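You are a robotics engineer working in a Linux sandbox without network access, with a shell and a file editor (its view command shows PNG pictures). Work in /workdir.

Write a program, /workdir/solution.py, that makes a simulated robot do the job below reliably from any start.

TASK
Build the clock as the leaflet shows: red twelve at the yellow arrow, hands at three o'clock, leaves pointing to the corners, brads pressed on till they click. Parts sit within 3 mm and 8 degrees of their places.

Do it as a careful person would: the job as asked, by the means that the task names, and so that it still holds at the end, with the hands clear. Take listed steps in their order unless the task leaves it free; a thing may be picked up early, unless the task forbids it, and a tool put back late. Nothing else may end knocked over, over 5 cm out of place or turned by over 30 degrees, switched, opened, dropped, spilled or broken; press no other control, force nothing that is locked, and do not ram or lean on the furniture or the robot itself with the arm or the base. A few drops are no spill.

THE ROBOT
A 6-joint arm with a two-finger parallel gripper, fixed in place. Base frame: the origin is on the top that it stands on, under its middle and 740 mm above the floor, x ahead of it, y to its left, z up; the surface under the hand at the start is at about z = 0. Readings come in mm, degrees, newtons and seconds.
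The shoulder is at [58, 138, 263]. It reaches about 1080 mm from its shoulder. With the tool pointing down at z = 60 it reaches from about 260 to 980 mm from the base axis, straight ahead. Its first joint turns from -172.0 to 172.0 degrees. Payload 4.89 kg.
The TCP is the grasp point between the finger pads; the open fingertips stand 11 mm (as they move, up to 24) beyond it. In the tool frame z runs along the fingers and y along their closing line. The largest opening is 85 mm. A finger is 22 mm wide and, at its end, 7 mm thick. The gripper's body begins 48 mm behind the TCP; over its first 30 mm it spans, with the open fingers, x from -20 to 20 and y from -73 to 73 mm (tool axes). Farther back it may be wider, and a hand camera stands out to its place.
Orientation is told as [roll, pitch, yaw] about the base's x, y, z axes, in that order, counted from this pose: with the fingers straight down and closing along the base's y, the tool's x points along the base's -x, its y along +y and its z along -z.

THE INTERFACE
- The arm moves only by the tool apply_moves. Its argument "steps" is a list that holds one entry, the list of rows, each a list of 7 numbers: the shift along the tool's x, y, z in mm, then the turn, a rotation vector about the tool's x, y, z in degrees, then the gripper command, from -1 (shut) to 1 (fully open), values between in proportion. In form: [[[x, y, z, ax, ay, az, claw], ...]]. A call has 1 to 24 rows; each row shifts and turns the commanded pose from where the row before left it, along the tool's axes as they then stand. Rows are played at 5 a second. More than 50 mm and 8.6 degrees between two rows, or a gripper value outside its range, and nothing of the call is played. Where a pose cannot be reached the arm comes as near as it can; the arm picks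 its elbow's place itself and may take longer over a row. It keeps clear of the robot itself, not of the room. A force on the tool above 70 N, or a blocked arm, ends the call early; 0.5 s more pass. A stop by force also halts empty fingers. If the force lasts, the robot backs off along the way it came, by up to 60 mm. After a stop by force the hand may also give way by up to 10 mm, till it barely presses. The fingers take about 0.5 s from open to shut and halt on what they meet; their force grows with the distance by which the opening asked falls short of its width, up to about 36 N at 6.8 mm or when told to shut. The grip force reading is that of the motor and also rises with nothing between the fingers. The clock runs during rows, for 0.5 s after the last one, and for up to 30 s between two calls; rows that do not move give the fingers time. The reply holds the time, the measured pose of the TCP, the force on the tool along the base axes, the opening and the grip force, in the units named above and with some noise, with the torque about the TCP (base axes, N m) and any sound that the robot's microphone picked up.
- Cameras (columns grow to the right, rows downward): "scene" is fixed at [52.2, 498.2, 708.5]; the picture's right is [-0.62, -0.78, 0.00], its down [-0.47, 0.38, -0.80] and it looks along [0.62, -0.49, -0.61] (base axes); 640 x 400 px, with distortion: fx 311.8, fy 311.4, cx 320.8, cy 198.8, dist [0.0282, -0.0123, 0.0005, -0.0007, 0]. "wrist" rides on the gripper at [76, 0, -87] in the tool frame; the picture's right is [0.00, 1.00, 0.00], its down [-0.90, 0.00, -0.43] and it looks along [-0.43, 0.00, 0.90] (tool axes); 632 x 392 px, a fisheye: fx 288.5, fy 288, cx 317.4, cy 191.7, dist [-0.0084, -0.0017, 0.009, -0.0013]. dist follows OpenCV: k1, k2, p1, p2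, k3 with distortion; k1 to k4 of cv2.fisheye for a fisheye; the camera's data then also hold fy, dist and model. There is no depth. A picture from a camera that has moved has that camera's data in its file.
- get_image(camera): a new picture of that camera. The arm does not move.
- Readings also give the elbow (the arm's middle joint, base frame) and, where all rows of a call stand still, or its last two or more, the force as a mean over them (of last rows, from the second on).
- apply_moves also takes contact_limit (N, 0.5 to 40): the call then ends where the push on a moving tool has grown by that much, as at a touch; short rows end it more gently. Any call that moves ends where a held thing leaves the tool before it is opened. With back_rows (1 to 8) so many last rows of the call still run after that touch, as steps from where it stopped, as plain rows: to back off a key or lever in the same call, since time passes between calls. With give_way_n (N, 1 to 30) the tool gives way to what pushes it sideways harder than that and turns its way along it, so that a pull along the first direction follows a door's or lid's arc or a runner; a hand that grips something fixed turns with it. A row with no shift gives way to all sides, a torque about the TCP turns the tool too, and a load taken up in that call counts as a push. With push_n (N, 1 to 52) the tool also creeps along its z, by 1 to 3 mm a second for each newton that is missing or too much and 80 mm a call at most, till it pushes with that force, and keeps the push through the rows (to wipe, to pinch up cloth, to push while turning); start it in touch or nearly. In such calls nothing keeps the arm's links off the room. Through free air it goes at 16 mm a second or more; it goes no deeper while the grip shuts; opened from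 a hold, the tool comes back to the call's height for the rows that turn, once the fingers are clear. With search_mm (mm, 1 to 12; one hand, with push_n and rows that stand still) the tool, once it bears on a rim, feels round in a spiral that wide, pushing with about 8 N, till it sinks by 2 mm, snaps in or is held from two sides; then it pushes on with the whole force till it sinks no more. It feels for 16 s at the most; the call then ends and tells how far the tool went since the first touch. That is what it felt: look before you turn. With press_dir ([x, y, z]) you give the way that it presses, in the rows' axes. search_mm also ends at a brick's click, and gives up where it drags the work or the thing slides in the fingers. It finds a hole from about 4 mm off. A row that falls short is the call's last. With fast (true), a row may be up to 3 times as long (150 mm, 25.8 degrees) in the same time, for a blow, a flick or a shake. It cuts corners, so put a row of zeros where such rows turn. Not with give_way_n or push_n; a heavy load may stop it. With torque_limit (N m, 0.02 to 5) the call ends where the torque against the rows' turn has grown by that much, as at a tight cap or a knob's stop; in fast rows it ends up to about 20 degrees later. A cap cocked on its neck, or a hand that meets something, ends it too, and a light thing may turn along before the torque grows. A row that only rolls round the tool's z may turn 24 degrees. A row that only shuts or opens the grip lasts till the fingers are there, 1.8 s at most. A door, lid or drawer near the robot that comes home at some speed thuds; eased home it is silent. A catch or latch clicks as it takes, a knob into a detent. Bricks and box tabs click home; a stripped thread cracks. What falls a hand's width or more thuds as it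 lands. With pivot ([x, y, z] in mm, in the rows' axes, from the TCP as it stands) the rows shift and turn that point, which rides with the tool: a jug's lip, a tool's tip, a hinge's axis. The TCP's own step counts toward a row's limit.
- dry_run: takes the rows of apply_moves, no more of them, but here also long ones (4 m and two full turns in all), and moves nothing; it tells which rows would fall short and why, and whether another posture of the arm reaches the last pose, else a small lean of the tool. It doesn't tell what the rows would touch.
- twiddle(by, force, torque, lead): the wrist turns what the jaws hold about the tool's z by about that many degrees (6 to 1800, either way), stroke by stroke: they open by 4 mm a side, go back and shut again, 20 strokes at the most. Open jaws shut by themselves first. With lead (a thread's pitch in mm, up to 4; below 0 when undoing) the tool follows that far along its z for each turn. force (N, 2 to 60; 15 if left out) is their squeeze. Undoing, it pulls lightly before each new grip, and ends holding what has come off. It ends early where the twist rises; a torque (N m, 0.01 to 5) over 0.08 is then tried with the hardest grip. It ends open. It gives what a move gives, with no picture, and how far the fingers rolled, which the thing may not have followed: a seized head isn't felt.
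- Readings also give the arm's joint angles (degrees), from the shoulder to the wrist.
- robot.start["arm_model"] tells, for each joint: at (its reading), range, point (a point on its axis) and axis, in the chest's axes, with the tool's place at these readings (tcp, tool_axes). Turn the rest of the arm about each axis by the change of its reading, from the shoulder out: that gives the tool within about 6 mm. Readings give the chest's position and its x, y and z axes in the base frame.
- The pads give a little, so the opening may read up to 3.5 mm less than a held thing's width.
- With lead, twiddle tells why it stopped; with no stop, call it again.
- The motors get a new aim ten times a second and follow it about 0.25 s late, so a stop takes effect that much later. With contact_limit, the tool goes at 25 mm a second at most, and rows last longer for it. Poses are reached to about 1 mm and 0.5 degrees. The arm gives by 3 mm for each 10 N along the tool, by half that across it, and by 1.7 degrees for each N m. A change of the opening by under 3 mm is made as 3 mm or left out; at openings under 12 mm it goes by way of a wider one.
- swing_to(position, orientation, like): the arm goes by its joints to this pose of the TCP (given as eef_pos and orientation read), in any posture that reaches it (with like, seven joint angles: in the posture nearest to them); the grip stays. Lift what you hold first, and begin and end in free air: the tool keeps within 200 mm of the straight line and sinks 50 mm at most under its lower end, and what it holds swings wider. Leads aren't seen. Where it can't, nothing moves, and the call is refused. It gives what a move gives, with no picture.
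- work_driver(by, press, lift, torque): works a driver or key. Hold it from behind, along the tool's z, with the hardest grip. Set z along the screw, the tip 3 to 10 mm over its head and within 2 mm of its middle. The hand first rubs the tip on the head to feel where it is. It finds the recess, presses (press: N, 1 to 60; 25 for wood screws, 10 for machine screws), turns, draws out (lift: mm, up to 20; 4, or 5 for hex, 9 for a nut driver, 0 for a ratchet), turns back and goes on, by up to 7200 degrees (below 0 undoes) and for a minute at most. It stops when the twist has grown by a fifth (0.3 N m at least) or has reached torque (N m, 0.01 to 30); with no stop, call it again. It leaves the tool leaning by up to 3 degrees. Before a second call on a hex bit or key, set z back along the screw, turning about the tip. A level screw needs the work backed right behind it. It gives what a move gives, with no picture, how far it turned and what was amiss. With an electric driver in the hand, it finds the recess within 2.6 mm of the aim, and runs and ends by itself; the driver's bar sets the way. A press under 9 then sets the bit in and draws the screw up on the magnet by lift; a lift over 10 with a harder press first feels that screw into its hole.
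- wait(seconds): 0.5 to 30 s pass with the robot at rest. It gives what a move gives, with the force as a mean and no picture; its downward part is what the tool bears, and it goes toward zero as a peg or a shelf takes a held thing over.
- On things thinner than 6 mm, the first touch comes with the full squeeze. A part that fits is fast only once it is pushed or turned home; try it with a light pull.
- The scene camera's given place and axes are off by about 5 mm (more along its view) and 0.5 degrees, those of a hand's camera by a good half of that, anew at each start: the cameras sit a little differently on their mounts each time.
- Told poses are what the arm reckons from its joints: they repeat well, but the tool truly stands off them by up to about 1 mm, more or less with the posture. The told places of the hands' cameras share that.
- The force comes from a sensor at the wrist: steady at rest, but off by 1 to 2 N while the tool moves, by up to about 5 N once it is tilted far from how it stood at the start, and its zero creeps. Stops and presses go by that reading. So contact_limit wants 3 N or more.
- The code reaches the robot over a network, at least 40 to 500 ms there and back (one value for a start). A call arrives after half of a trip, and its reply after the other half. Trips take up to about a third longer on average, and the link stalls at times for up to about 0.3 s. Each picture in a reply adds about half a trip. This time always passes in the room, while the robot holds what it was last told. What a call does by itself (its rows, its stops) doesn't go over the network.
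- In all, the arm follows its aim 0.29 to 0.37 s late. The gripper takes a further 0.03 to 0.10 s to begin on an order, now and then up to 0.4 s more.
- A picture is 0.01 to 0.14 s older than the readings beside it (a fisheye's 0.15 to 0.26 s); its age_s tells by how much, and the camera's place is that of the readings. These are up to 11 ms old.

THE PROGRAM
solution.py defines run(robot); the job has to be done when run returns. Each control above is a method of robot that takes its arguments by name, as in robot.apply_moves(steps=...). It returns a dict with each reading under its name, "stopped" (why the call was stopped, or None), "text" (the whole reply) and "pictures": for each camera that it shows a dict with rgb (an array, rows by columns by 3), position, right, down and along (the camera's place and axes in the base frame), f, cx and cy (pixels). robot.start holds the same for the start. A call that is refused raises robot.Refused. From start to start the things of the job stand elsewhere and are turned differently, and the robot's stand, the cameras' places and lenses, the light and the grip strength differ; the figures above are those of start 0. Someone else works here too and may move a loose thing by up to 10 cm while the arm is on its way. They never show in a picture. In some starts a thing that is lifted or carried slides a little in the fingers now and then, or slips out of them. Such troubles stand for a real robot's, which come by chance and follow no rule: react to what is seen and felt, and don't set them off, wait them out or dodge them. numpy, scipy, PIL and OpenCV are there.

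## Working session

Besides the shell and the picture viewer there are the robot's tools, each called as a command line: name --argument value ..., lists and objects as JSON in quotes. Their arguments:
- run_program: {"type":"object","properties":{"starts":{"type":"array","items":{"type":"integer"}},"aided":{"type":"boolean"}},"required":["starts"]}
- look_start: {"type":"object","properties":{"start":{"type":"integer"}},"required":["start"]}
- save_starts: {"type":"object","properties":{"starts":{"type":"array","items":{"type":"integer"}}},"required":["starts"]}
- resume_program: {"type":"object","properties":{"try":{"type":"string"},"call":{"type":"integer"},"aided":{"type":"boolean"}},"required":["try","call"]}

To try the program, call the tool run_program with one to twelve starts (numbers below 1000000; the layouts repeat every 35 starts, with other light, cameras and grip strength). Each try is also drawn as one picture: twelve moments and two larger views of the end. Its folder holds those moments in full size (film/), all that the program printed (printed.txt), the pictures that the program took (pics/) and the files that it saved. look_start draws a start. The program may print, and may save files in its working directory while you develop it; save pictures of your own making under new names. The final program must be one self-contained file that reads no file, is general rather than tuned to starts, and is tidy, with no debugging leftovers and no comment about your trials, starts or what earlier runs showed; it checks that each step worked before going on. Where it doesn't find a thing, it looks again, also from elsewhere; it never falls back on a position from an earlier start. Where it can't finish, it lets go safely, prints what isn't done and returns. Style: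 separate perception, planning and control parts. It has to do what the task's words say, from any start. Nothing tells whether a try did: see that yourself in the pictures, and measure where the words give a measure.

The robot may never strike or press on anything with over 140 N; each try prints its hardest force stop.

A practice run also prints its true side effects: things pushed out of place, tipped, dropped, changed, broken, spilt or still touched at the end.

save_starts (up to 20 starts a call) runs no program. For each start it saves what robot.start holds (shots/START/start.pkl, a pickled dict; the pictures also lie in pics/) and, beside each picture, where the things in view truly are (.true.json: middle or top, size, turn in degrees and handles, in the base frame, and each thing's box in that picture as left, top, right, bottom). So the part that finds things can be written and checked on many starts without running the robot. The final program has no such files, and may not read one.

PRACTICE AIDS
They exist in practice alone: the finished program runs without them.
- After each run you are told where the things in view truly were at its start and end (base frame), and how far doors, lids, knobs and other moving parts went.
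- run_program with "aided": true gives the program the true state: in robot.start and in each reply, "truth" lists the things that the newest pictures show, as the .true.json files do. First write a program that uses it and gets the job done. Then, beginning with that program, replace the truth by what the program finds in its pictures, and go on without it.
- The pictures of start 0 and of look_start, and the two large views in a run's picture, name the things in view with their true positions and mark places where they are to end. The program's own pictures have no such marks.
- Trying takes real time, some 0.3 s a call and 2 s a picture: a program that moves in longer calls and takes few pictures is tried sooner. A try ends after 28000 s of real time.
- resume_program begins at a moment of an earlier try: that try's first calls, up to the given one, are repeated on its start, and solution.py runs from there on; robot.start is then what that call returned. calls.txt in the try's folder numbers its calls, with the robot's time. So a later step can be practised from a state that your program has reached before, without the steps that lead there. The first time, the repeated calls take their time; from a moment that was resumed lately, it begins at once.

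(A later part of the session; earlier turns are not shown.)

View /workdir/v/a.png

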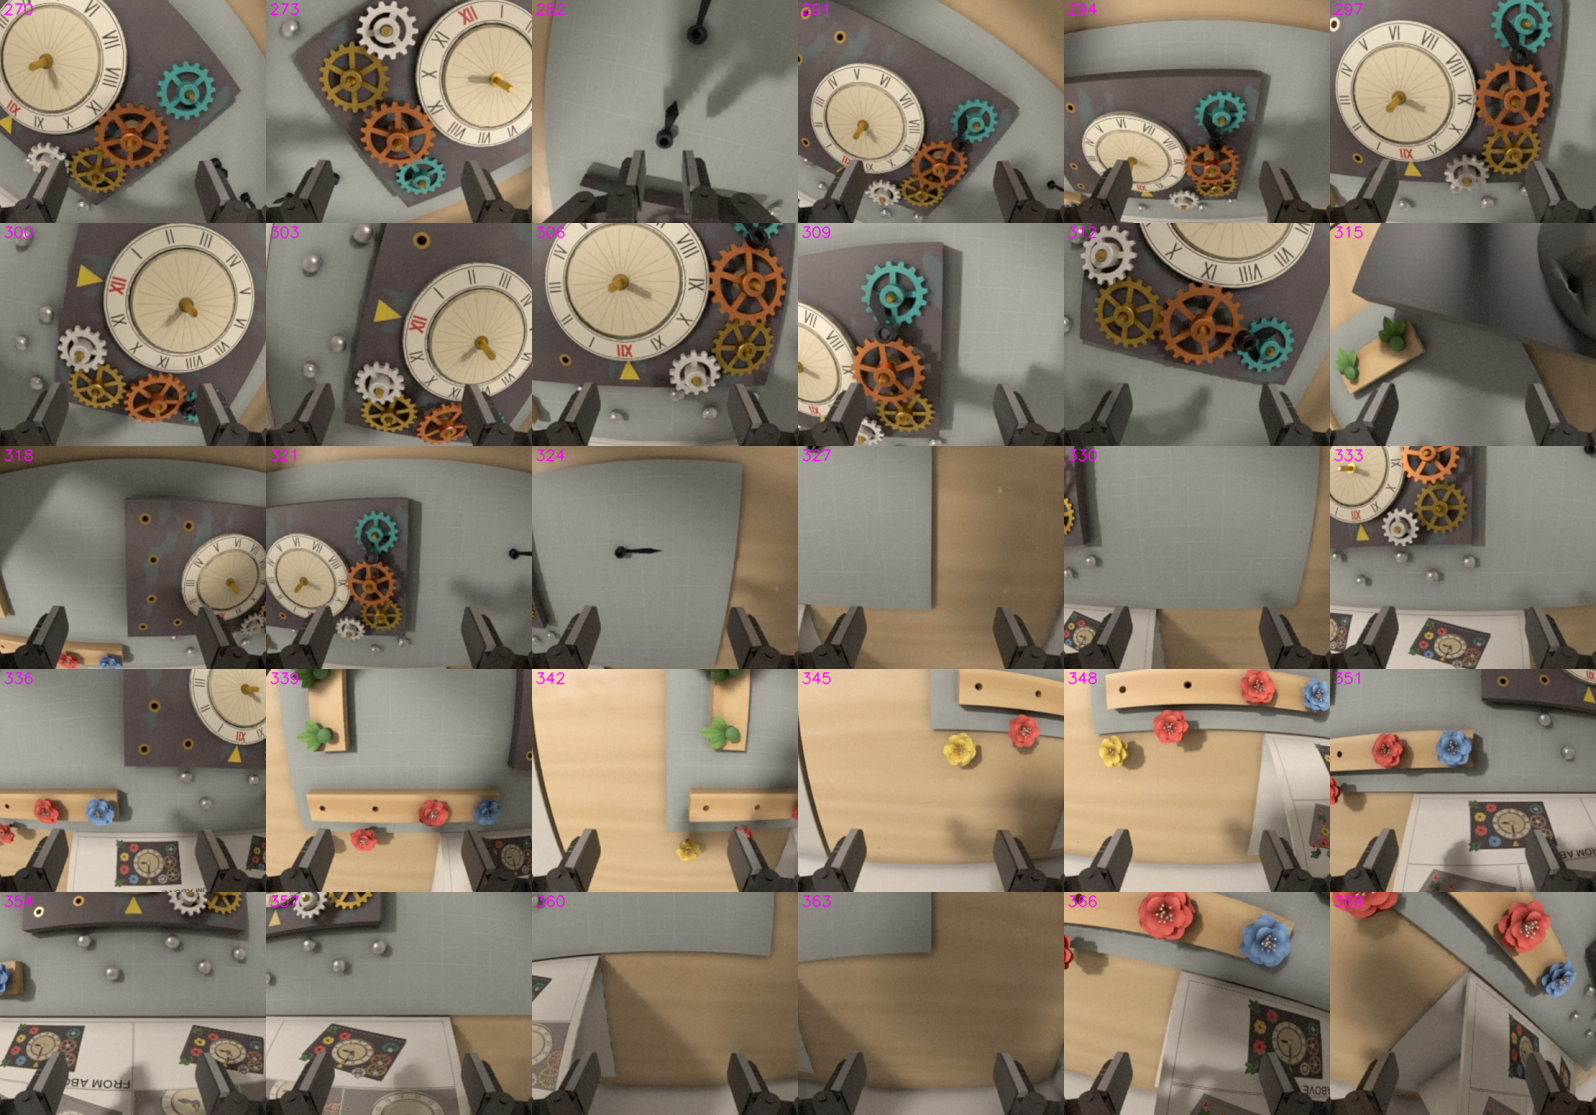

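```bash
cd /workdir && wc -l src/*.py && ls runs | tail -20 && df -h . | tail -1 && free -m
```

```text
   230 src/a_geometry.py
    43 src/b_hand.py
   231 src/c_parts.py
   414 src/d_sight.py
   484 src/e_scene.py
    71 src/g_kinematics.py
   244 src/h_space.py
   327 src/i_grasps.py
   135 src/k_arm.py
   189 src/m_scout.py
   406 src/n_builder.py
    11 src/z_run.py
  2785 total
055_start116
055_start117
055_start118
056_start116
057_start115
057_start119
057_start121
057_start122
057_start123
057_start124
057_start125
057_start151
058_start115
059_start115
060_start212
060_start214
060_start217
060_start218
060_start219
060_start223
/dev/vda        252G  2.5G   79G   4% /
               total        used        free      shared  buff/cache   available
Mem:            3984         359        3505          13         348        3625
Swap:              0           0           0
```

```bash
cd /workdir && cat src/n_builder.py
```

```text
# ======================================================================================
# The job: taking each part to its seat, and checking it there.
# ======================================================================================

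class Hold:
    """A part in the jaws: the tool's pose in its frame, its width there, and the opening under
    which the jaws can no longer have it as they took it."""

    def __init__(self, part, grasp, width, least):
        self.part, self.grasp, self.width, self.least = part, grasp, width, least


class Builder:
    """Builds the clock seat by seat; what goes wrong in a step is looked at and tried again."""

    TRIES = 16
    ASIDES = (0, 0, 1.8, -1.8, 3.4, -3.4)
    PUSHES, PRESSES = (4, 7, 10, 10, 10), (15, 28, 40, 52)
    BACK = pose(-GraspPlanner.APPROACH * Z)

    def __init__(self, scout):
        self.scout, self.arm, self.scene = scout, scout.arm, scout.scene
        self.grasps, self.hold = GraspPlanner(scout.planner), None

    def vacant(self):
        return [seat for seat in SEATS if all(part.seat is not seat for part in self.scene.parts)]

    def build(self):
        """Fills the seats in order, then puts right whatever the last look finds amiss."""
        for _ in range(5):
            for seat in self.vacant():
                self.fill(seat)
            amiss = self.audit()
            if not amiss:
                return
            for part in amiss:
                self.put_right(part)
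        raise Trouble(f"the {amiss[0].kind.name} does not sit as it should")

    def withdraw(self):
        """Sets down what the jaws may still hold, and takes the hand up and clear."""
        arm = self.arm
        if self.hold is not None:
            with contextlib.suppress(Trouble):
                self.set_down(self.hold)
        arm.lift(max(0, 120 - arm.tool[2, 3]))
        arm.set_opening(WIDEST)

    def fill(self, seat):
        """Puts a part into the seat, trying again in other ways if that doesn't work."""
        for _ in range(self.TRIES):
            part = self.scout.find(seat)
            if part is None:
                raise Trouble(f"no loose {seat.kind.name} is to be found")
            try:
                if self.put_in(part, seat):
                    part.seat = seat
                    return
            except Trouble as trouble:
                part.troubles += 1
                print(f"{seat.name}: {trouble}")
        raise Trouble(f"the {seat.name} could not be put in place")

    def put_in(self, part, seat):
        """Takes the part to its seat, or a step toward that; True once it sits there."""
        scene, clicks = self.scene, self.arm.clicks
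        if not scene.sits(part, seat):
            transfer = self.plan(part, seat) if len(part.failed) < 3 else None
            if transfer is None:
                self.rearrange(part)
                return False
            self.assemble(self.take(part, transfer), seat, transfer)
        self.confirm(part, seat)
        for _ in range(2):
            if (scene.is_home(part, seat) and abs(scene.askew(part, seat)) > 4.5
                    and self.turn_round(part, seat)):
                self.confirm(part, seat)
        if part.kind is BRAD and scene.sits(part, seat) and self.arm.clicks == clicks:
            self.snap(part)
        return scene.sits(part, seat)

    def plan(self, part, seat):
        """The move into the seat. A sprig that can't go in as it belongs goes in turned at first,
        and then less so with every move."""
        scene, space, swings = self.scene, map_of(self.scene, part), [0]
        if part.kind is SPRIG:
            askew = abs(scene.askew(part, seat)) if scene.is_home(part, seat) else FREE_SWING
            swings += [askew - 15] * int(askew > 30)
        return self.transfer(part, [Assembling(seat, scene.plaque, swing) for swing in swings], space)

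    def transfer(self, part, goals, space):
        """The best transfer to one of the goals that the robot reaches at both ends, or None."""
        transfers = (transfer for goal in goals for transfer in self.grasps.transfers(part, goal, space))
        return first(transfer for transfer in transfers if all(
            self.scout.reaches(end @ transfer.grasp, space, transfer.width)
            for end in (part.pose, shifted(transfer.goal, transfer.short * Z))))

    # ---- taking, carrying and setting down --------------------------------------------

    def grip(self, part, transfer):
        """Measures a part once more from close by, and shuts the jaws on it."""
        arm, scene, width = self.arm, self.scene, transfer.width
        space, planned = map_of(scene), part.pose @ transfer.grasp
        note("take", part.kind.name, part.pose[:3, 3], part.tilt, "w", width, transfer.gap, "tilt", angle(planned[:3, 2], -Z), angle((transfer.goal @ transfer.grasp)[:3, 2], -Z), "tip", apply(transfer.grasp, fingertip(width) * Z), "short", transfer.short)
        self.scout.set_opening(width + 2 * transfer.gap, space)
        if not self.scout.travel(planned @ self.BACK, space):
            part.failed.append(planned)
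            raise Trouble("the hand found no way to the part")
        part.doubted = not (scene.measure(part, self.scout.picture()) or part.doubted)
        if part.doubted:
            self.scout.review(part)
            raise Trouble("the part does not seem to lie as it did")
        tool = part.pose @ transfer.grasp
        note("measured", tool[:3, 3] - planned[:3, 3], turn_between(planned, tool), truth(part.kind, part.pose))
        arrived = arm.reach(tool, 5, contact_limit=4) or distance(arm.tool, tool) < 1.5
        grasp = transfer.grasp @ pose(apply(invert(tool), arm.tool[:3, 3]) * (1, 0, 1))
        steady = arrived and (arm.squeeze(part.kind.squeezes(width)) or part.troubles > 3)
        narrowest = 0.62 * width - 1 if part.kind.is_soft else width - 3
        gripped = steady and arm.holds(narrowest) and arm.opening < width + 2
        note("grip", arm.opening, arm.reply["finger_force"], apply(invert(tool), arm.tool[:3, 3]))
        if not gripped:
            part.failed.append(planned)
            self.let_go(width if arrived else arm.opening - 2 * GraspPlanner.RELEASE_GAP)
            self.scout.review(part)
            raise Trouble("the jaws did not close on the part as planned")
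        self.hold = Hold(part, grasp, width, arm.opening - 4.5)
        return self.hold

    def take(self, part, transfer):
        """Grips a part and lifts it clear."""
        hold, corners = self.grip(part, transfer), apply(part.pose, part.kind.corners)
        self.arm.lift(10 + max(0, map_of(self.scene, part).at(corners, 3).max() - corners[:, 2].min()))
        part.close_views = []
        self.check(hold)
        return hold

    def check(self, hold):
        """If the part has left the jaws, looks for it."""
        if not self.arm.holds(hold.least):
            self.scene.parts.remove(hold.part)
            self.hold = None
            self.scout.search_near(self.arm.tool[:3, 3])
            raise Trouble("the part has slipped out of the fingers")

    def carry(self, hold, goal, space):
        """Takes the held part to a pose; False if there is no way."""
        load = apply(invert(hold.grasp), hold.part.kind.corners)
        arrived = self.scout.travel(goal @ hold.grasp, space, 9, load)
        self.check(hold)
        return arrived

    def let_go(self, width):
        self.hold = None
        self.arm.set_opening(width + 2 * GraspPlanner.RELEASE_GAP)
        self.arm.move([self.arm.tool @ self.BACK], 12)

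    def set_down(self, hold, transfer=None):
        """Sets the held part down on a free spot, and looks how it has come to lie."""
        arm, part, space = self.arm, hold.part, map_of(self.scene, hold.part)
        others = (other for goal in self.grasps.resting_places(part, self.scene.mat, space, 16)
                  for other in self.grasps.deliveries(hold.grasp, hold.width, goal, space))
        for transfer in itertools.chain(filter(None, [transfer]), others):
            if self.carry(hold, shifted(transfer.goal, (transfer.short + 16) * Z), space):
                arm.feel_to(shifted(arm.tool, -(16 if transfer.short else 19) * Z))
                break
        else:
            arm.feel_to(shifted(arm.tool, -arm.tool[2, 3] * Z), 4)
        part.pose, part.failed = arm.tool @ invert(hold.grasp), []
        note("set down", part.pose[:3, 3], part.tilt)
        self.let_go(hold.width)
        self.scout.review(part)

    def rearrange(self, part):
        """Gets a part that can't go straight to its seat to lie better: sets it down elsewhere,
        more nearly upright, or clears its neighbours away, or else pushes one of them aside."""
        crowd = sorted((other for other in self.scene.parts if other.seat is None
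                        and other.covers(part.middle, part.kind.radius + 25)),
                       key=lambda other: distance(other.pose, part.pose))
        for move in (self.lay_better, self.shove):
            for other in crowd:
                if move(other):
                    return
        part.failed = []
        self.scout.review(part)
        raise Trouble("there is no way to grip the part")

    def lay_better(self, part):
        """Moves a part to a free spot of the mat; False if there is no grasp for that."""
        space = map_of(self.scene, part)
        places = self.grasps.resting_places(part, self.scene.mat, space)
        transfer = len(part.failed) < 5 and self.transfer(part, places, space)
        if transfer:
            self.set_down(self.take(part, transfer), transfer)
        return bool(transfer)

    def shove(self, part):
        """Tips a part over, or pushes it to a handier spot, with the shut fingertips; False if
        there is no room for that."""
        arm, space = self.arm, map_of(self.scene)
        pushes = itertools.chain(self.grasps.topplings(part, self.scene),
                                 self.grasps.shoves(part, self.scene))
        for start, end in itertools.islice(pushes, 4):
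            self.scout.set_opening(0, space)
            if self.scout.travel(start @ self.BACK @ self.BACK, space):
                if arm.reach(start, 5, contact_limit=4):
                    arm.feel_to(end, 4)
                    note("shove", start[:3, 3], end[:3, 3], arm.tool[:3, 3])
                    way, pushed = unit((end - start)[:3, 3]), distance(start, arm.tool) - 11
                    part.pose = shifted(part.pose, np.clip(pushed, 0, GraspPlanner.SHOVE) * way)
                    part.failed = []
                    arm.move([shifted(arm.tool, -4 * way)])
                arm.move([arm.tool @ self.BACK @ self.BACK], 12)
                self.scout.review(part)
                return True
        return False

    # ---- seating -----------------------------------------------------------------------

    def assemble(self, hold, seat, transfer):
        """Brings the held part into its seat and lets go, or else sets it down."""
        scene, part = self.scene, hold.part
        home = invert(scene.plaque) @ transfer.goal
        for attempt, aside in enumerate(self.ASIDES):
            home = self.line_up(hold, seat, home, attempt > 0)
            if home is None:
                break
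            tool = scene.plaque @ home @ hold.grasp
            engaged = self.lower(hold, seat, shifted(tool, aside * unit(tool[:3, 0] * (1, 1, 0))))
            if engaged or not self.arm.holds(hold.least):
                part.pose = scene.plaque @ home
                return self.let_go(hold.width)
            self.arm.lift(8)
        self.set_down(hold)
        raise Trouble("the part did not go into its seat")

    def line_up(self, hold, seat, home, wary):
        """The pose on the plaque to which the held part can now be lowered, or None.

        A sprig goes in about as it has come to lie in the jaws, since the fingers have little room."""
        scene = self.scene
        for _ in range(3):
            if not self.hover(hold, seat, home, wary):
                break
            if hold.part.kind is not SPRIG:
                return home
            askew = turn_between(scene.plaque @ seat.pose, self.arm.tool @ invert(hold.grasp))[2]
            goal = Assembling(seat, scene.plaque, 90, askew * (abs(askew) > 8))
            transfer = first(self.grasps.deliveries(hold.grasp, hold.width, goal, map_of(scene, hold.part)))
            if transfer is None:
                break
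            home = invert(scene.plaque) @ transfer.goal
            note("line up", askew, turn_between(seat.pose, home)[2], transfer.short)
            if abs(turn_between(seat.pose, home)[2] - askew) < 10:
                return home
        return None

    def hover(self, hold, seat, home, wary):
        """Brings the held part over its seat, and measures both; False if that doesn't work.

        The first look is from above all posts, in case the plaque has been moved, and the plaque
        is measured only from where the camera looks down on it."""
        scene, kind = self.scene, hold.part.kind
        low, looking_down = seat.entry + 10, 115 - apply(home @ hold.grasp, CAMERA_PLACE)[2]
        arriving = distance(self.arm.tool, scene.plaque @ home @ hold.grasp) > low + 10
        high = max(low, looking_down, (62 - seat.pose[2, 3]) * arriving)
        for height in [high, low] if high > low + 8 else [low]:
            for _ in range(3):
                if not self.carry(hold, shifted(scene.plaque @ home, height * Z), map_of(scene, hold.part)):
                    return False
                view = self.scout.picture()
                held = apply(view.tool @ invert(hold.grasp), kind.solid)
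                if height < looking_down - 20 or scene.follow_plaque([view], [held]):
                    break
                self.scout.find_plaque_again()
            else:
                return False
        note("before", truth(kind, view.tool @ invert(hold.grasp), view.tool))
        grasp = scene.in_hand(kind, view, hold.grasp, hold.width, wary)
        hold.grasp = hold.grasp if grasp is None else grasp
        note("after ", truth(kind, view.tool @ invert(hold.grasp), view.tool))
        return grasp is not None

    def lower(self, hold, seat, tool):
        """Lowers the tool nearly to this pose, as the fingers allow; True if the part engages.

        A part that touches on the way is pushed harder as long as it gets on; a soft one only once
        it has entered. One that lands beside its hole or post tells how far down it reaches."""
        arm, kind = self.arm, hold.part.kind
        low = max(1.6, self.grasps.shortfalls(tool[None], hold.width, map_of(self.scene, hold.part))[0])
        arm.reach(shifted(tool, (seat.entry + 4) * Z), 5, contact_limit=4)
        note("above", (arm.tool - tool)[:2, 3])
        height, engaged = np.inf, np.clip(low + 2, seat.entry - 7, seat.entry - 2.5)
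        for force in self.PUSHES:
            touched = arm.feel_to(shifted(arm.tool, (tool[2, 3] + low - arm.tool[2, 3]) * Z), force=force)
            before, height = height, arm.tool[2, 3] - tool[2, 3]
            note("height", height, low, arm.force)
            at_rim = touched and -2.3 < height - seat.entry < (3.1 if kind.has_stem else 7)
            stuck = at_rim and (kind.is_soft or height > before - 0.4)
            if stuck or height < min(engaged, max(low + 2, seat.entry / 2)):
                break
        if at_rim and kind is not RING:
            hold.grasp = shifted(hold.grasp, (height - seat.entry + 0.4) * Z)
        return height < engaged

    def confirm(self, part, seat):
        """Measures a part that should be in its seat; if it isn't there, looks for it."""
        scene, scout = self.scene, self.scout
        views = [scout.picture()]
        scene.follow_plaque(views, [part.solid])
        seen = scene.on_seat(part, seat, views)
        if seen.quality < SURE or not scene.sits(seen, seat):
            views = scout.look_round(part.middle, 135 + part.kind.radius / 2)
            scene.follow_plaque(views, [part.solid])
            seen = scene.on_seat(part, seat, views)
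        note("seated", truth(part.kind, seen.pose), truth(part.kind, scene.plaque @ seat.pose))
        if seen.quality < LIKELY:
            scout.review(part)
            raise Trouble("the part is not in its seat")
        part.pose, part.close_views, part.failed = seen.pose, views, []

    def snap(self, brad):
        """Presses a brad with the shut fingertips, harder and harder, until it clicks."""
        arm, space, clicks = self.arm, map_of(self.scene), self.arm.clicks
        top = np.array([*brad.pose[:2, 3], brad.solid[..., 2].max()])
        self.scout.set_opening(0, space)
        for tool in self.grasps.pressings(top, yaw_of(arm.tool), space):
            if self.scout.travel(shifted(tool, 10 * Z), space, 5):
                arm.feel_to(shifted(tool, -3 * Z))
                for force in self.PRESSES:
                    if arm.clicks == clicks:
                        arm.press(force)
                        note("press", force, arm.tool[2, 3] - tool[2, 3])
                arm.lift(30)
                break
        if arm.clicks == clicks:
            raise Trouble("the brad did not click")

    # ---- the last look -----------------------------------------------------------------

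    def audit(self):
        """Looks at the parts that later work may have disturbed; gives those that sit badly."""
        scene, amiss = self.scene, []
        for seats in AUDITS:
            middle = np.mean([(scene.plaque @ seat.pose)[:3, 3] for seat in seats], axis=0)
            views = self.scout.look_round(middle, 165)
            scene.follow_plaque(views)
            for part in [part for part in scene.parts if part.seat in seats]:
                seen = scene.on_seat(part, part.seat, views)
                note("audit", part.seat.name, truth(part.kind, seen.pose))
                if seen.quality > (LIKELY if part.kind.has_stem else FAINT) and scene.sits(seen, part.seat):
                    part.pose = seen.pose
                else:
                    amiss.append(part)
        return amiss

    def put_right(self, part):
        """Turns a clock hand to its hour, or marks a flower or sprig to be seated anew."""
        if part.kind in CLOCK_HANDS:
            part.pose = self.scene.on_seat(part, part.seat, self.scout.look_round(part.middle, 150)).pose
            self.turn_round(part, part.seat)
        elif part.kind.has_stem:
            part.seat = None
            self.scout.review(part)

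    def turn_round(self, part, seat):
        """Turns a part in its seat the way that it has to point; False if that can't be done."""
        if part.kind is SPRIG:
            return self.turn_sprig(part, seat)
        return part.kind is not RING and self.turn_hand(part, seat)

    def turn_sprig(self, sprig, seat):
        """Takes a sprig by its hub and turns it in its eyelet."""
        scene, space = self.scene, map_of(self.scene, sprig)
        transfer = self.transfer(sprig, [Turning(seat, scene.plaque)], space)
        if transfer is None:
            return False
        hold = self.grip(sprig, transfer)
        askew, raised = scene.askew(sprig, seat), shifted(self.arm.tool, max(1, transfer.short) * Z)
        arc = turns_about(sprig.pose[:3, 3], np.linspace(0, -askew, 2 + int(abs(askew) / 6)))
        self.arm.move(arc @ raised, 4, contact_limit=6)
        note("turned sprig", askew, transfer.short, self.arm.reply["force"])
        sprig.pose = self.arm.tool @ invert(hold.grasp)
        self.let_go(hold.width)
        return True

    def turn_hand(self, hand, seat):
        """Guides the blade of a clock hand to its hour between the fingertips.

        They don't pinch it, since it would spring aside as they let go."""
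        arm, space = self.arm, map_of(self.scene, hand)
        home, askew = self.scene.plaque @ seat.pose, self.scene.askew(hand, seat)
        along, depth, opening = BLADE_GUIDES[hand.kind]
        for side in (0, 180):
            grasp = pose((0, along, fingertip(opening) - depth), turn(Z, 90 + side) @ TOOL_DOWN)
            arc = home @ spins(np.linspace(askew, 0, 2 + int(abs(askew) / 6))) @ grasp
            self.scout.set_opening(24, space)
            if self.grasps.workable(arc, space, 24).all() and self.scout.travel(arc[0] @ self.BACK, space):
                if arm.reach(arc[0], 5, contact_limit=4):
                    arm.set_opening(opening)
                    arm.move(arc, 4, contact_limit=6)
                    arm.reach(arc[-1])
                    note("turned", askew, arm.opening, apply(invert(arc[-1]), arm.tool[:3, 3]))
                hand.pose = home
                self.let_go(14)
                return True
        return False
```

```bash
cd /workdir && cat src/i_grasps.py
```

```text
# ======================================================================================
# Planning: how to take a part so that it can be put where it belongs.
# ======================================================================================

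def surface_points(triangles, spacing=1.5):
    count = int(np.linalg.norm(triangles - np.roll(triangles, 1, axis=1), axis=2).max() / spacing) + 2
    a, b = np.triu_indices(count + 1)
    shares = np.stack([a, b - a, count - b], axis=1) / count
    points = (shares @ triangles).reshape(-1, 3)
    return points[np.unique((points / spacing).round(), axis=0, return_index=True)[1]]


def stem_hidden(kind, tools):
    """For tool poses in a part's frame, whether the part hides its own stem from the camera."""
    triangles = kind.shape.triangles
    return kind.has_stem & hidden_behind(triangles[triangles[..., 2].min(axis=1) > -1], -8 * Z,
                                         placed_by(tools, CAMERA_PLACE[None])[:, 0])


def twelve_hidden(kind, tools):
    """For tool poses in a part's frame, whether it is the ring with its twelve far from the camera."""
    return (kind is RING) & (np.sum((TWELVE - tools[:, :3, 3]) * tools[:, :3, 0], axis=1) < 25)


def bearing_cost(lines, across, depth, aside):
    """What it costs that pads which reach this deep cover only so much of the lines.

    They have to reach past a line, in the direction across it, or a round part is squeezed out."""
    cost, past = abs(aside) / 4 + 0.15 * max(0, 4 - depth), 2.6 * np.abs(across)
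    for line in lines:
        length = 0.5 * len(line)
        covered = 0.5 * np.sum((line[:, 2] + past[2] < depth - 0.3)
                               & (np.abs(line[:, 0] - aside) + past[0] < 11))
        if covered < min(3.9, 0.6 * length) or depth > len(lines[0]) / 4 + 5:
            return np.inf
        cost += 0.5 * max(0, min(0.85 * length, 9) - covered)
    return cost


@functools.lru_cache(None)
def grasps_of(kind):
    """Every way to hold a part: tool poses in the part's frame, their widths and their costs."""
    surface = surface_points(kind.solid)
    poses, widths, costs = [], [], []
    for handle in kind.handles:
        centre, sides = pose(np.concatenate(handle.lines).mean(axis=0)), handle.sides
        tip = fingertip(handle.width * (0.75 if kind.is_soft else 1))
        for pitch, flip in itertools.product(np.arange(-180, 180, 6.0), (0, 180)[:1 + bool(handle.offset)]):
            level = centre @ pose(rotation=turn(Y, pitch) @ turn(Z, flip) @ TOOL_DOWN)
            lines = [apply(invert(level), line) for line in handle.lines]
            tools = sides @ level @ pose((5 - tip) * Z)
            blind = 1.8 * (stem_hidden(kind, tools) | twelve_hidden(kind, tools))
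            in_the_way = []
            for side in sides[:1] if kind.is_round else sides:
                points = apply(invert(side @ level), surface)
                out = np.abs(points[:, 1]) - handle.width / 2
                in_the_way.append(points[(out > (2 if kind.is_soft and handle.offset else 0.7)) & (out < 14)])
            for depth, aside in itertools.product(np.arange(-1.5, 12.1, 1.0), (0, -2, 2, -4, 4, -7.5, 7.5)):
                cost = handle.awkward + bearing_cost(lines, level[0, :3], depth, aside)
                if np.isfinite(cost):
                    free = np.resize([not np.any((np.abs(points[:, 0] - aside) < 11.8)
                                                 & (points[:, 2] < depth + 1.2))
                                      for points in in_the_way], len(sides))
                    poses.append(sides[free] @ level @ pose((aside, 0, depth - tip)))
                    widths += [handle.width] * free.sum()
                    costs.append(cost + blind[free])
    return np.concatenate(poses).astype(np.float32), np.array(widths), np.concatenate(costs)


class Transfer:
    """A planned move of a part: the grasp in its frame, the jaws' width and the gap a side as they
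    come, the part's pose at the goal, and how far above that the fingertips let it come."""

    def __init__(self, grasp, width, gap, goal, short):
        self.grasp, self.width, self.gap, self.goal, self.short = grasp, width, gap, goal, short


class Assembling:
    """The goal of putting a part into its seat, at best turned by askew from how it belongs, and
    at most by the swing from that."""

    def __init__(self, seat, plaque, swing=0, askew=0):
        self.placed, self.kind = plaque @ seat.pose, seat.kind
        self.most_short = seat.entry - min(0.4 * seat.entry, 7)
        turns = askew + 15 * np.arange(-(swing // 15), swing // 15 + 1)
        turns = np.arange(-165, 181, 15) if seat.any_turn else turns[np.abs(turns) <= FREE_SWING]
        self.turns = turns_about(self.placed[:3, 3], turns)
        self.costs = np.abs(turns - askew) / 30 * (not seat.any_turn)

    def aim(self, grasps):
        """For each grasp, the part's pose at the goal and what the tool's tilt there costs."""
        goals = np.tile(self.placed, (len(grasps), 1, 1))
        if self.kind is BOBBIN:
            goals[grasps[:, 2, 2] > 0] = self.placed @ pose(2 * BOBBIN.middle, turn(X, 180))
        return goals, tilt_costs(goals @ grasps)

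    def turn_costs(self, goals):
        return self.costs


class Turning(Assembling):
    """The goal of turning a part round in its seat, held at the seat's axis."""

    def aim(self, grasps):
        goals, costs = super().aim(grasps)
        off_axis = np.abs(np.sum(grasps[:, :3, 1] * grasps[:, :3, 3], axis=1))
        return goals, np.where(off_axis < 1, costs, np.inf)


class Resting:
    """The goal of setting a part down on a free spot, as nearly upright as it can lie.

    sides are the level directions from which a leaning hand can take it up again."""

    def __init__(self, kind, spot, sides, most_short):
        self.kind, self.spot, self.sides, self.most_short = kind, spot, sides, most_short
        self.turns = turns_about(spot, range(0, 360, 15))

    def aim(self, grasps):
        pitches = np.arange(-60, 61, 6.0)
        tools = np.array([turn(Y, pitch) @ TOOL_DOWN for pitch in pitches])
        rotations = tools @ grasps[:, None, :3, :3].transpose(0, 1, 3, 2)
        ups = rotations[..., 2, :]
        tilts = angle(np.abs(ups) if self.kind is BOBBIN else ups, Z)
        amiss = np.minimum(np.abs(tilts - self.kind.lying_tilt), 98) / 4.5
        falls_back = np.clip(tilts - 98, 0, 12)
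        on_its_tip = 8 * np.maximum(0, -ups[..., 1]) * (not self.kind.is_round)
        costs = (pitches / 40) ** 2 + amiss + falls_back + on_its_tip
        goals = np.tile(np.eye(4), (len(grasps), 1, 1))
        goals[:, :3, :3] = rotations[np.arange(len(grasps)), costs.argmin(axis=1)]
        goals[:, :3, 3] = self.spot - goals[:, :3, :3] @ self.kind.middle
        goals[:, 2, 3] = self.spot[2] - np.min(goals[:, 2, :3] @ self.kind.corners.T, axis=1)
        return goals, costs.min(axis=1)

    def turn_costs(self, goals):
        """What it costs that a lying part's top points to a side from which it can't be taken."""
        tops = (self.turns @ goals[:, None])[..., :3, 2] * (1, 1, 0)
        facing = np.max(unit(tops) @ self.sides.T, axis=-1, initial=0)
        return 4 * (facing < 0.98) * (np.linalg.norm(tops, axis=-1) > 0.5)


def tilt_costs(tools):
    tilts, rolls = angle(tools[:, :3, 2], -Z), np.abs(90 - angle(tools[:, :3, 1], Z))
    return np.where((tilts < 64) & (rolls < 30), (tilts / 32) ** 2 + (rolls / 12) ** 2, np.inf)


class GraspPlanner:
    """Searches the grasps of a part for the best one that works at both ends of its move."""

    APPROACH = 32.0
    RELEASE_GAP = 3.5
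    SHOVE = 36.0
    # How the fingers may lean in a shove, along its way and across it, and how far aside they go.
    LEANS = ((0, 0, 0), (0.4, 0, 0), (0, 0.4, 0), (0, -0.4, 0), (-0.4, 0, 0), (0, 0.4, -5),
             (0, -0.4, 5), (-0.7, 0, 0), (-0.6, 0.6, 0), (-0.6, -0.6, 0), (0, 1, 0), (0, -1, 0),
             (-1, 0, 0), (-0.7, 1.1, 0), (-0.7, -1.1, 0), (0, 1.6, 0), (0, -1.6, 0), (-0.6, 1.7, 0),
             (-0.6, -1.7, 0))
    # Gap a side, room round and room under the fingertips, and the cost of making do with that.
    ROOMS = ((5.5, 3, 1.8, 0), (5.5, 2, 0.9, 0.5), (4, 1, 0.9, 1.3), (2.5, 1, 0.4, 2.5))

    def __init__(self, planner):
        self.planner = planner

    def workable(self, tools, space, opening):
        """Which poses the arm can come to along the fingers, and leave straight upward."""
        good = np.ones(len(tools), bool)
        for back, up in ((0, 0), (self.APPROACH, 0), (0, 30)):
            if good.any():
                there = tools[good] @ pose(-back * Z)
                there[:, 2, 3] += up
                good[good] = self.planner.arm_clear(there, space, opening)
        return good

    def rate_takes(self, tools, width, space):
        """The gap with which the fingertips fit round a part in each pose, and its cost."""
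        gaps, costs = np.zeros(len(tools)), np.full(len(tools), np.inf)
        todo = np.flatnonzero(space.clearance(tools, pad_points(width, 2.5)[::7], 0) > 0)
        for gap, margin, above, cost in self.ROOMS:
            fits = space.clearance(tools[todo], pad_points(width, gap), margin) > above
            gaps[todo[fits]], costs[todo[fits]] = gap, cost
            todo = todo[~fits]
        return gaps, costs

    def shortfalls(self, tools, width, space):
        """How far above each pose the tool has to stay for its fingertips to open freely."""
        points = pad_points(width, self.RELEASE_GAP)
        tips = points[points[:, 2] > points[:, 2].max() - 8]
        return np.maximum(0, 0.8 - space.clearance(tools, tips, 2))

    def transfers(self, part, goal, space):
        """Yields the transfers that work, about the best first, shunning grasps like failed ones."""
        grasps, widths, costs = grasps_of(part.kind)
        costs = costs + tilt_costs(part.pose @ grasps)
        for tool in part.failed:
            costs = costs + 3 * (np.einsum("nij,ij->n", (part.pose @ grasps)[:, :3, :3], tool[:3, :3]) > 2.8)
        index = np.flatnonzero(np.isfinite(costs))
        goals, goal_costs = goal.aim(grasps[index])
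        keep = np.isfinite(goal_costs)
        index, goals, costs = index[keep], goals[keep], (costs[index] + goal_costs)[keep]
        grasps, widths, gaps = grasps[index].astype(float), widths[index], np.zeros(len(index))
        for width in set(widths):
            gaps[widths == width], extra = self.rate_takes(part.pose @ grasps[widths == width],
                                                           width, space)
            costs[widths == width] += extra
        order = np.argsort(costs)[:np.isfinite(costs).sum()]
        for chunk in batches(order, 400):
            takes = part.pose @ grasps[chunk]
            shorts, totals = self.rate_leaves(goal, goals[chunk], grasps[chunk], widths[chunk], space)
            totals += (costs[chunk] + self.twist_costs(takes))[:, None]
            ranked = np.argsort(totals.min(axis=1))[:np.isfinite(totals.min(axis=1)).sum()]
            for batch in batches(ranked, 60):
                opening = np.max((widths + 2 * gaps)[chunk[batch]], initial=0)
                for k in batch[self.workable(takes[batch], space, opening)]:
                    n = chunk[k]
                    yield from self.best_leave(goal.turns @ goals[n], grasps[n], widths[n], gaps[n],
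                                               shorts[k], totals[k], space)

    def deliveries(self, grasp, width, goal, space):
        """Yields the transfer, if there is one, that brings a part in the jaws to the goal."""
        goals = goal.aim(grasp[None])[0]
        shorts, costs = self.rate_leaves(goal, goals, grasp[None], np.array([width]), space)
        yield from self.best_leave(goal.turns @ goals[0], grasp, width, 0, shorts[0], costs[0], space)

    def rate_leaves(self, goal, goals, grasps, widths, space):
        """For each grasp and each turn of the goal, the shortfall there and the cost."""
        leaves = goal.turns @ (goals @ grasps)[:, None]
        shorts = np.zeros(leaves.shape[:2])
        for width in set(widths):
            shorts[widths == width] = self.shortfalls(leaves[widths == width].reshape(-1, 4, 4), width,
                                                      space).reshape(-1, leaves.shape[1])
        costs = self.twist_costs(leaves) + goal.turn_costs(goals) + 0.25 * shorts
        return shorts, np.where(shorts < goal.most_short, costs, np.inf)

    def best_leave(self, goals, grasp, width, gap, shorts, costs, space):
        """A list with the transfer to the cheapest of these goals that works, or an empty one."""
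        options = np.argsort(costs)[:np.isfinite(costs).sum()]
        tools = goals[options] @ grasp
        tools[:, 2, 3] += shorts[options]
        return [Transfer(grasp, width, gap, goals[k], shorts[k])
                for k in options[self.workable(tools, space, width + 2 * self.RELEASE_GAP)][:1]]

    def twist_costs(self, tools):
        """The cost of turning the last joint from the middle of its range, steep near its ends."""
        twists = np.abs(self.planner.kinematics.twists(tools))
        return (twists / 200) ** 2 + np.maximum(0, twists - 148) / 4

    def spot_costs(self, spots, part, space):
        """How cramped and how unhandy for the arm these spots on the mat's level are for a part."""
        room = sum(0.5 * (space.at(spots, round(part.kind.radius) + extra) < spots[:, 2] + 1)
                   for extra in range(6, 70, 12))
        reach = np.linalg.norm((spots - self.planner.kinematics.points[0])[:, :2], axis=1)
        return ((reach - 540) / 190) ** 2 - room, room > 0

    def open_sides(self, spot, space):
        """The level directions from which a leaning hand comes at a spot with room to spare."""
        sides = spins(range(0, 360, 15))[:, :3, 0]
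        tools = np.array([tool_pose(spot + 30 * (Z + side), heading(side), -Z - side) for side in sides])
        good = self.workable(tools, space, 55) & (self.twist_costs(tools) < 1)
        return sides[good & np.roll(good, 1) & np.roll(good, -1)]

    def resting_places(self, part, mat, space, most_short=7):
        """Yields a few goals on other free spots of the mat: roomy, handy for the arm, and near."""
        grid = np.array(list(itertools.product(range(-400, 401, 16), range(-150, 151, 15), [0])))
        spots = apply(mat, grid[(np.abs(grid[:, :2]) + part.kind.radius + 10 < MAT_HALF).all(axis=1)])
        costs, free = self.spot_costs(spots, part, space)
        away = np.linalg.norm(spots - part.middle, axis=1)
        costs = np.where(free, costs + away / 300 + (away < 50), np.inf)
        for _ in range(3):
            spot = spots[costs.argmin()]
            if np.isfinite(costs.min()):
                yield Resting(part.kind, spot, self.open_sides(spot, space), most_short)
            costs[np.linalg.norm(spots - spot, axis=1) < 70] = np.inf

    def pressings(self, point, yaw, space):
        """Tool poses with the shut fingertips on a point: the upright ones first, then leaning ones."""
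        outward = unit((point - self.planner.kinematics.points[0]) * (1, 1, 0))
        tools = np.array([tool_pose(point, yaw + swing, -Z - lean * outward)
                          for lean in (0, 0.1, 0.2, 0.3, -0.15, -0.3, 0.4)
                          for swing in (0, 45, -45, 90, -90)]) @ pose(-fingertip(0) * Z)
        return tools[self.workable(tools, space, 0)]

    def topplings(self, part, scene):
        """Yields the tool's first and last pose for tipping a clock hand from its side onto its foot."""
        if part.kind in CLOCK_HANDS and 60 < part.tilt < 120:
            space, way = map_of(scene, part), -unit(part.pose[:3, 2] * (1, 1, 0))
            tip = part.middle - 16 * way + (fingertip(0) + 3.5) * Z
            for side in (90, -90):
                start = tool_pose(tip, heading(way) + side)
                path = np.array([start, shifted(start, 17 * way + 2 * Z)])
                if (self.workable(path, space, 0) & (space.clearance(path, pad_points(0), 2) > 1)).all():
                    yield path[0], path[-1]

    def shoves(self, part, scene):
        """Yields the tool's first and last pose for pushing a part aside with the shut fingertips:
        toward open room, and away from what is tall."""
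        nooks, without = NookMap(scene), NookMap(scene, part)
        corners = apply(part.pose, part.kind.corners)
        foot = np.array([*part.middle[:2], corners[:, 2].min()])
        moves = self.SHOVE * spins(range(0, 360, 15))[:, :3, 0]
        costs = self.spot_costs(foot + moves + MAT_TOP * Z, part, without.whole)[0]
        for margin in (12, 30, 50):
            costs += np.mean(without.whole.at(corners + moves[:, None], margin) > 60, axis=1)
        core = corners - 2.5 * unit((corners - foot) * (1, 1, 0))    # it may scrape along a wall
        for move in moves[np.argsort(costs)]:
            swept = core + np.linspace(0.2, 1, 9)[:, None, None] * move
            if (without.at(swept) < np.maximum(core[:, 2], foot[2] + 3) + 2).all():
                rear = foot + np.min((corners - foot) @ unit(move)) * unit(move)
                strokes = self.strokes(rear, unit(move), max(7, np.ptp(corners[:, 2]) - 12), nooks, without)
                yield from itertools.islice(strokes, 1)

    def strokes(self, rear, way, highest, nooks, without):
        """Yields first and last poses for pushing at the rear of a part, at most that high up."""
        aside = np.cross(Z, way)
        for ahead, across, shift in self.LEANS:
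            tips = np.array([[tool_pose(rear + along * way + shift * aside, heading(way) + side,
                                        ahead * way + across * aside - Z) for along in (-back, self.SHOVE)]
                             for side in (90, -90, 0, 180) for back in (11, 18, 26)])
            ends = tips @ pose(-fingertip(0) * Z)
            paths = np.linspace(ends[:, 0], ends[:, 1], 12, axis=1)
            room = without.clearance(paths.reshape(-1, 4, 4), pad_points(0), 2).reshape(len(ends), -1)
            lacks = 1.5 - np.minimum(room.min(axis=1), nooks.clearance(ends[:, 0], pad_points(0), 2))
            ends[..., 2, 3] += lacks[:, None]
            for start, end in ends[lacks < highest]:
                tools = np.array([T @ pose(-k * self.APPROACH * Z) for k in (0, 1, 2) for T in (start, end)])
                if (self.planner.arm_clear(tools[:4], without, 0).all()
                        and self.workable(tools[4:], without.whole, 0).all()):
                    yield start, end
```

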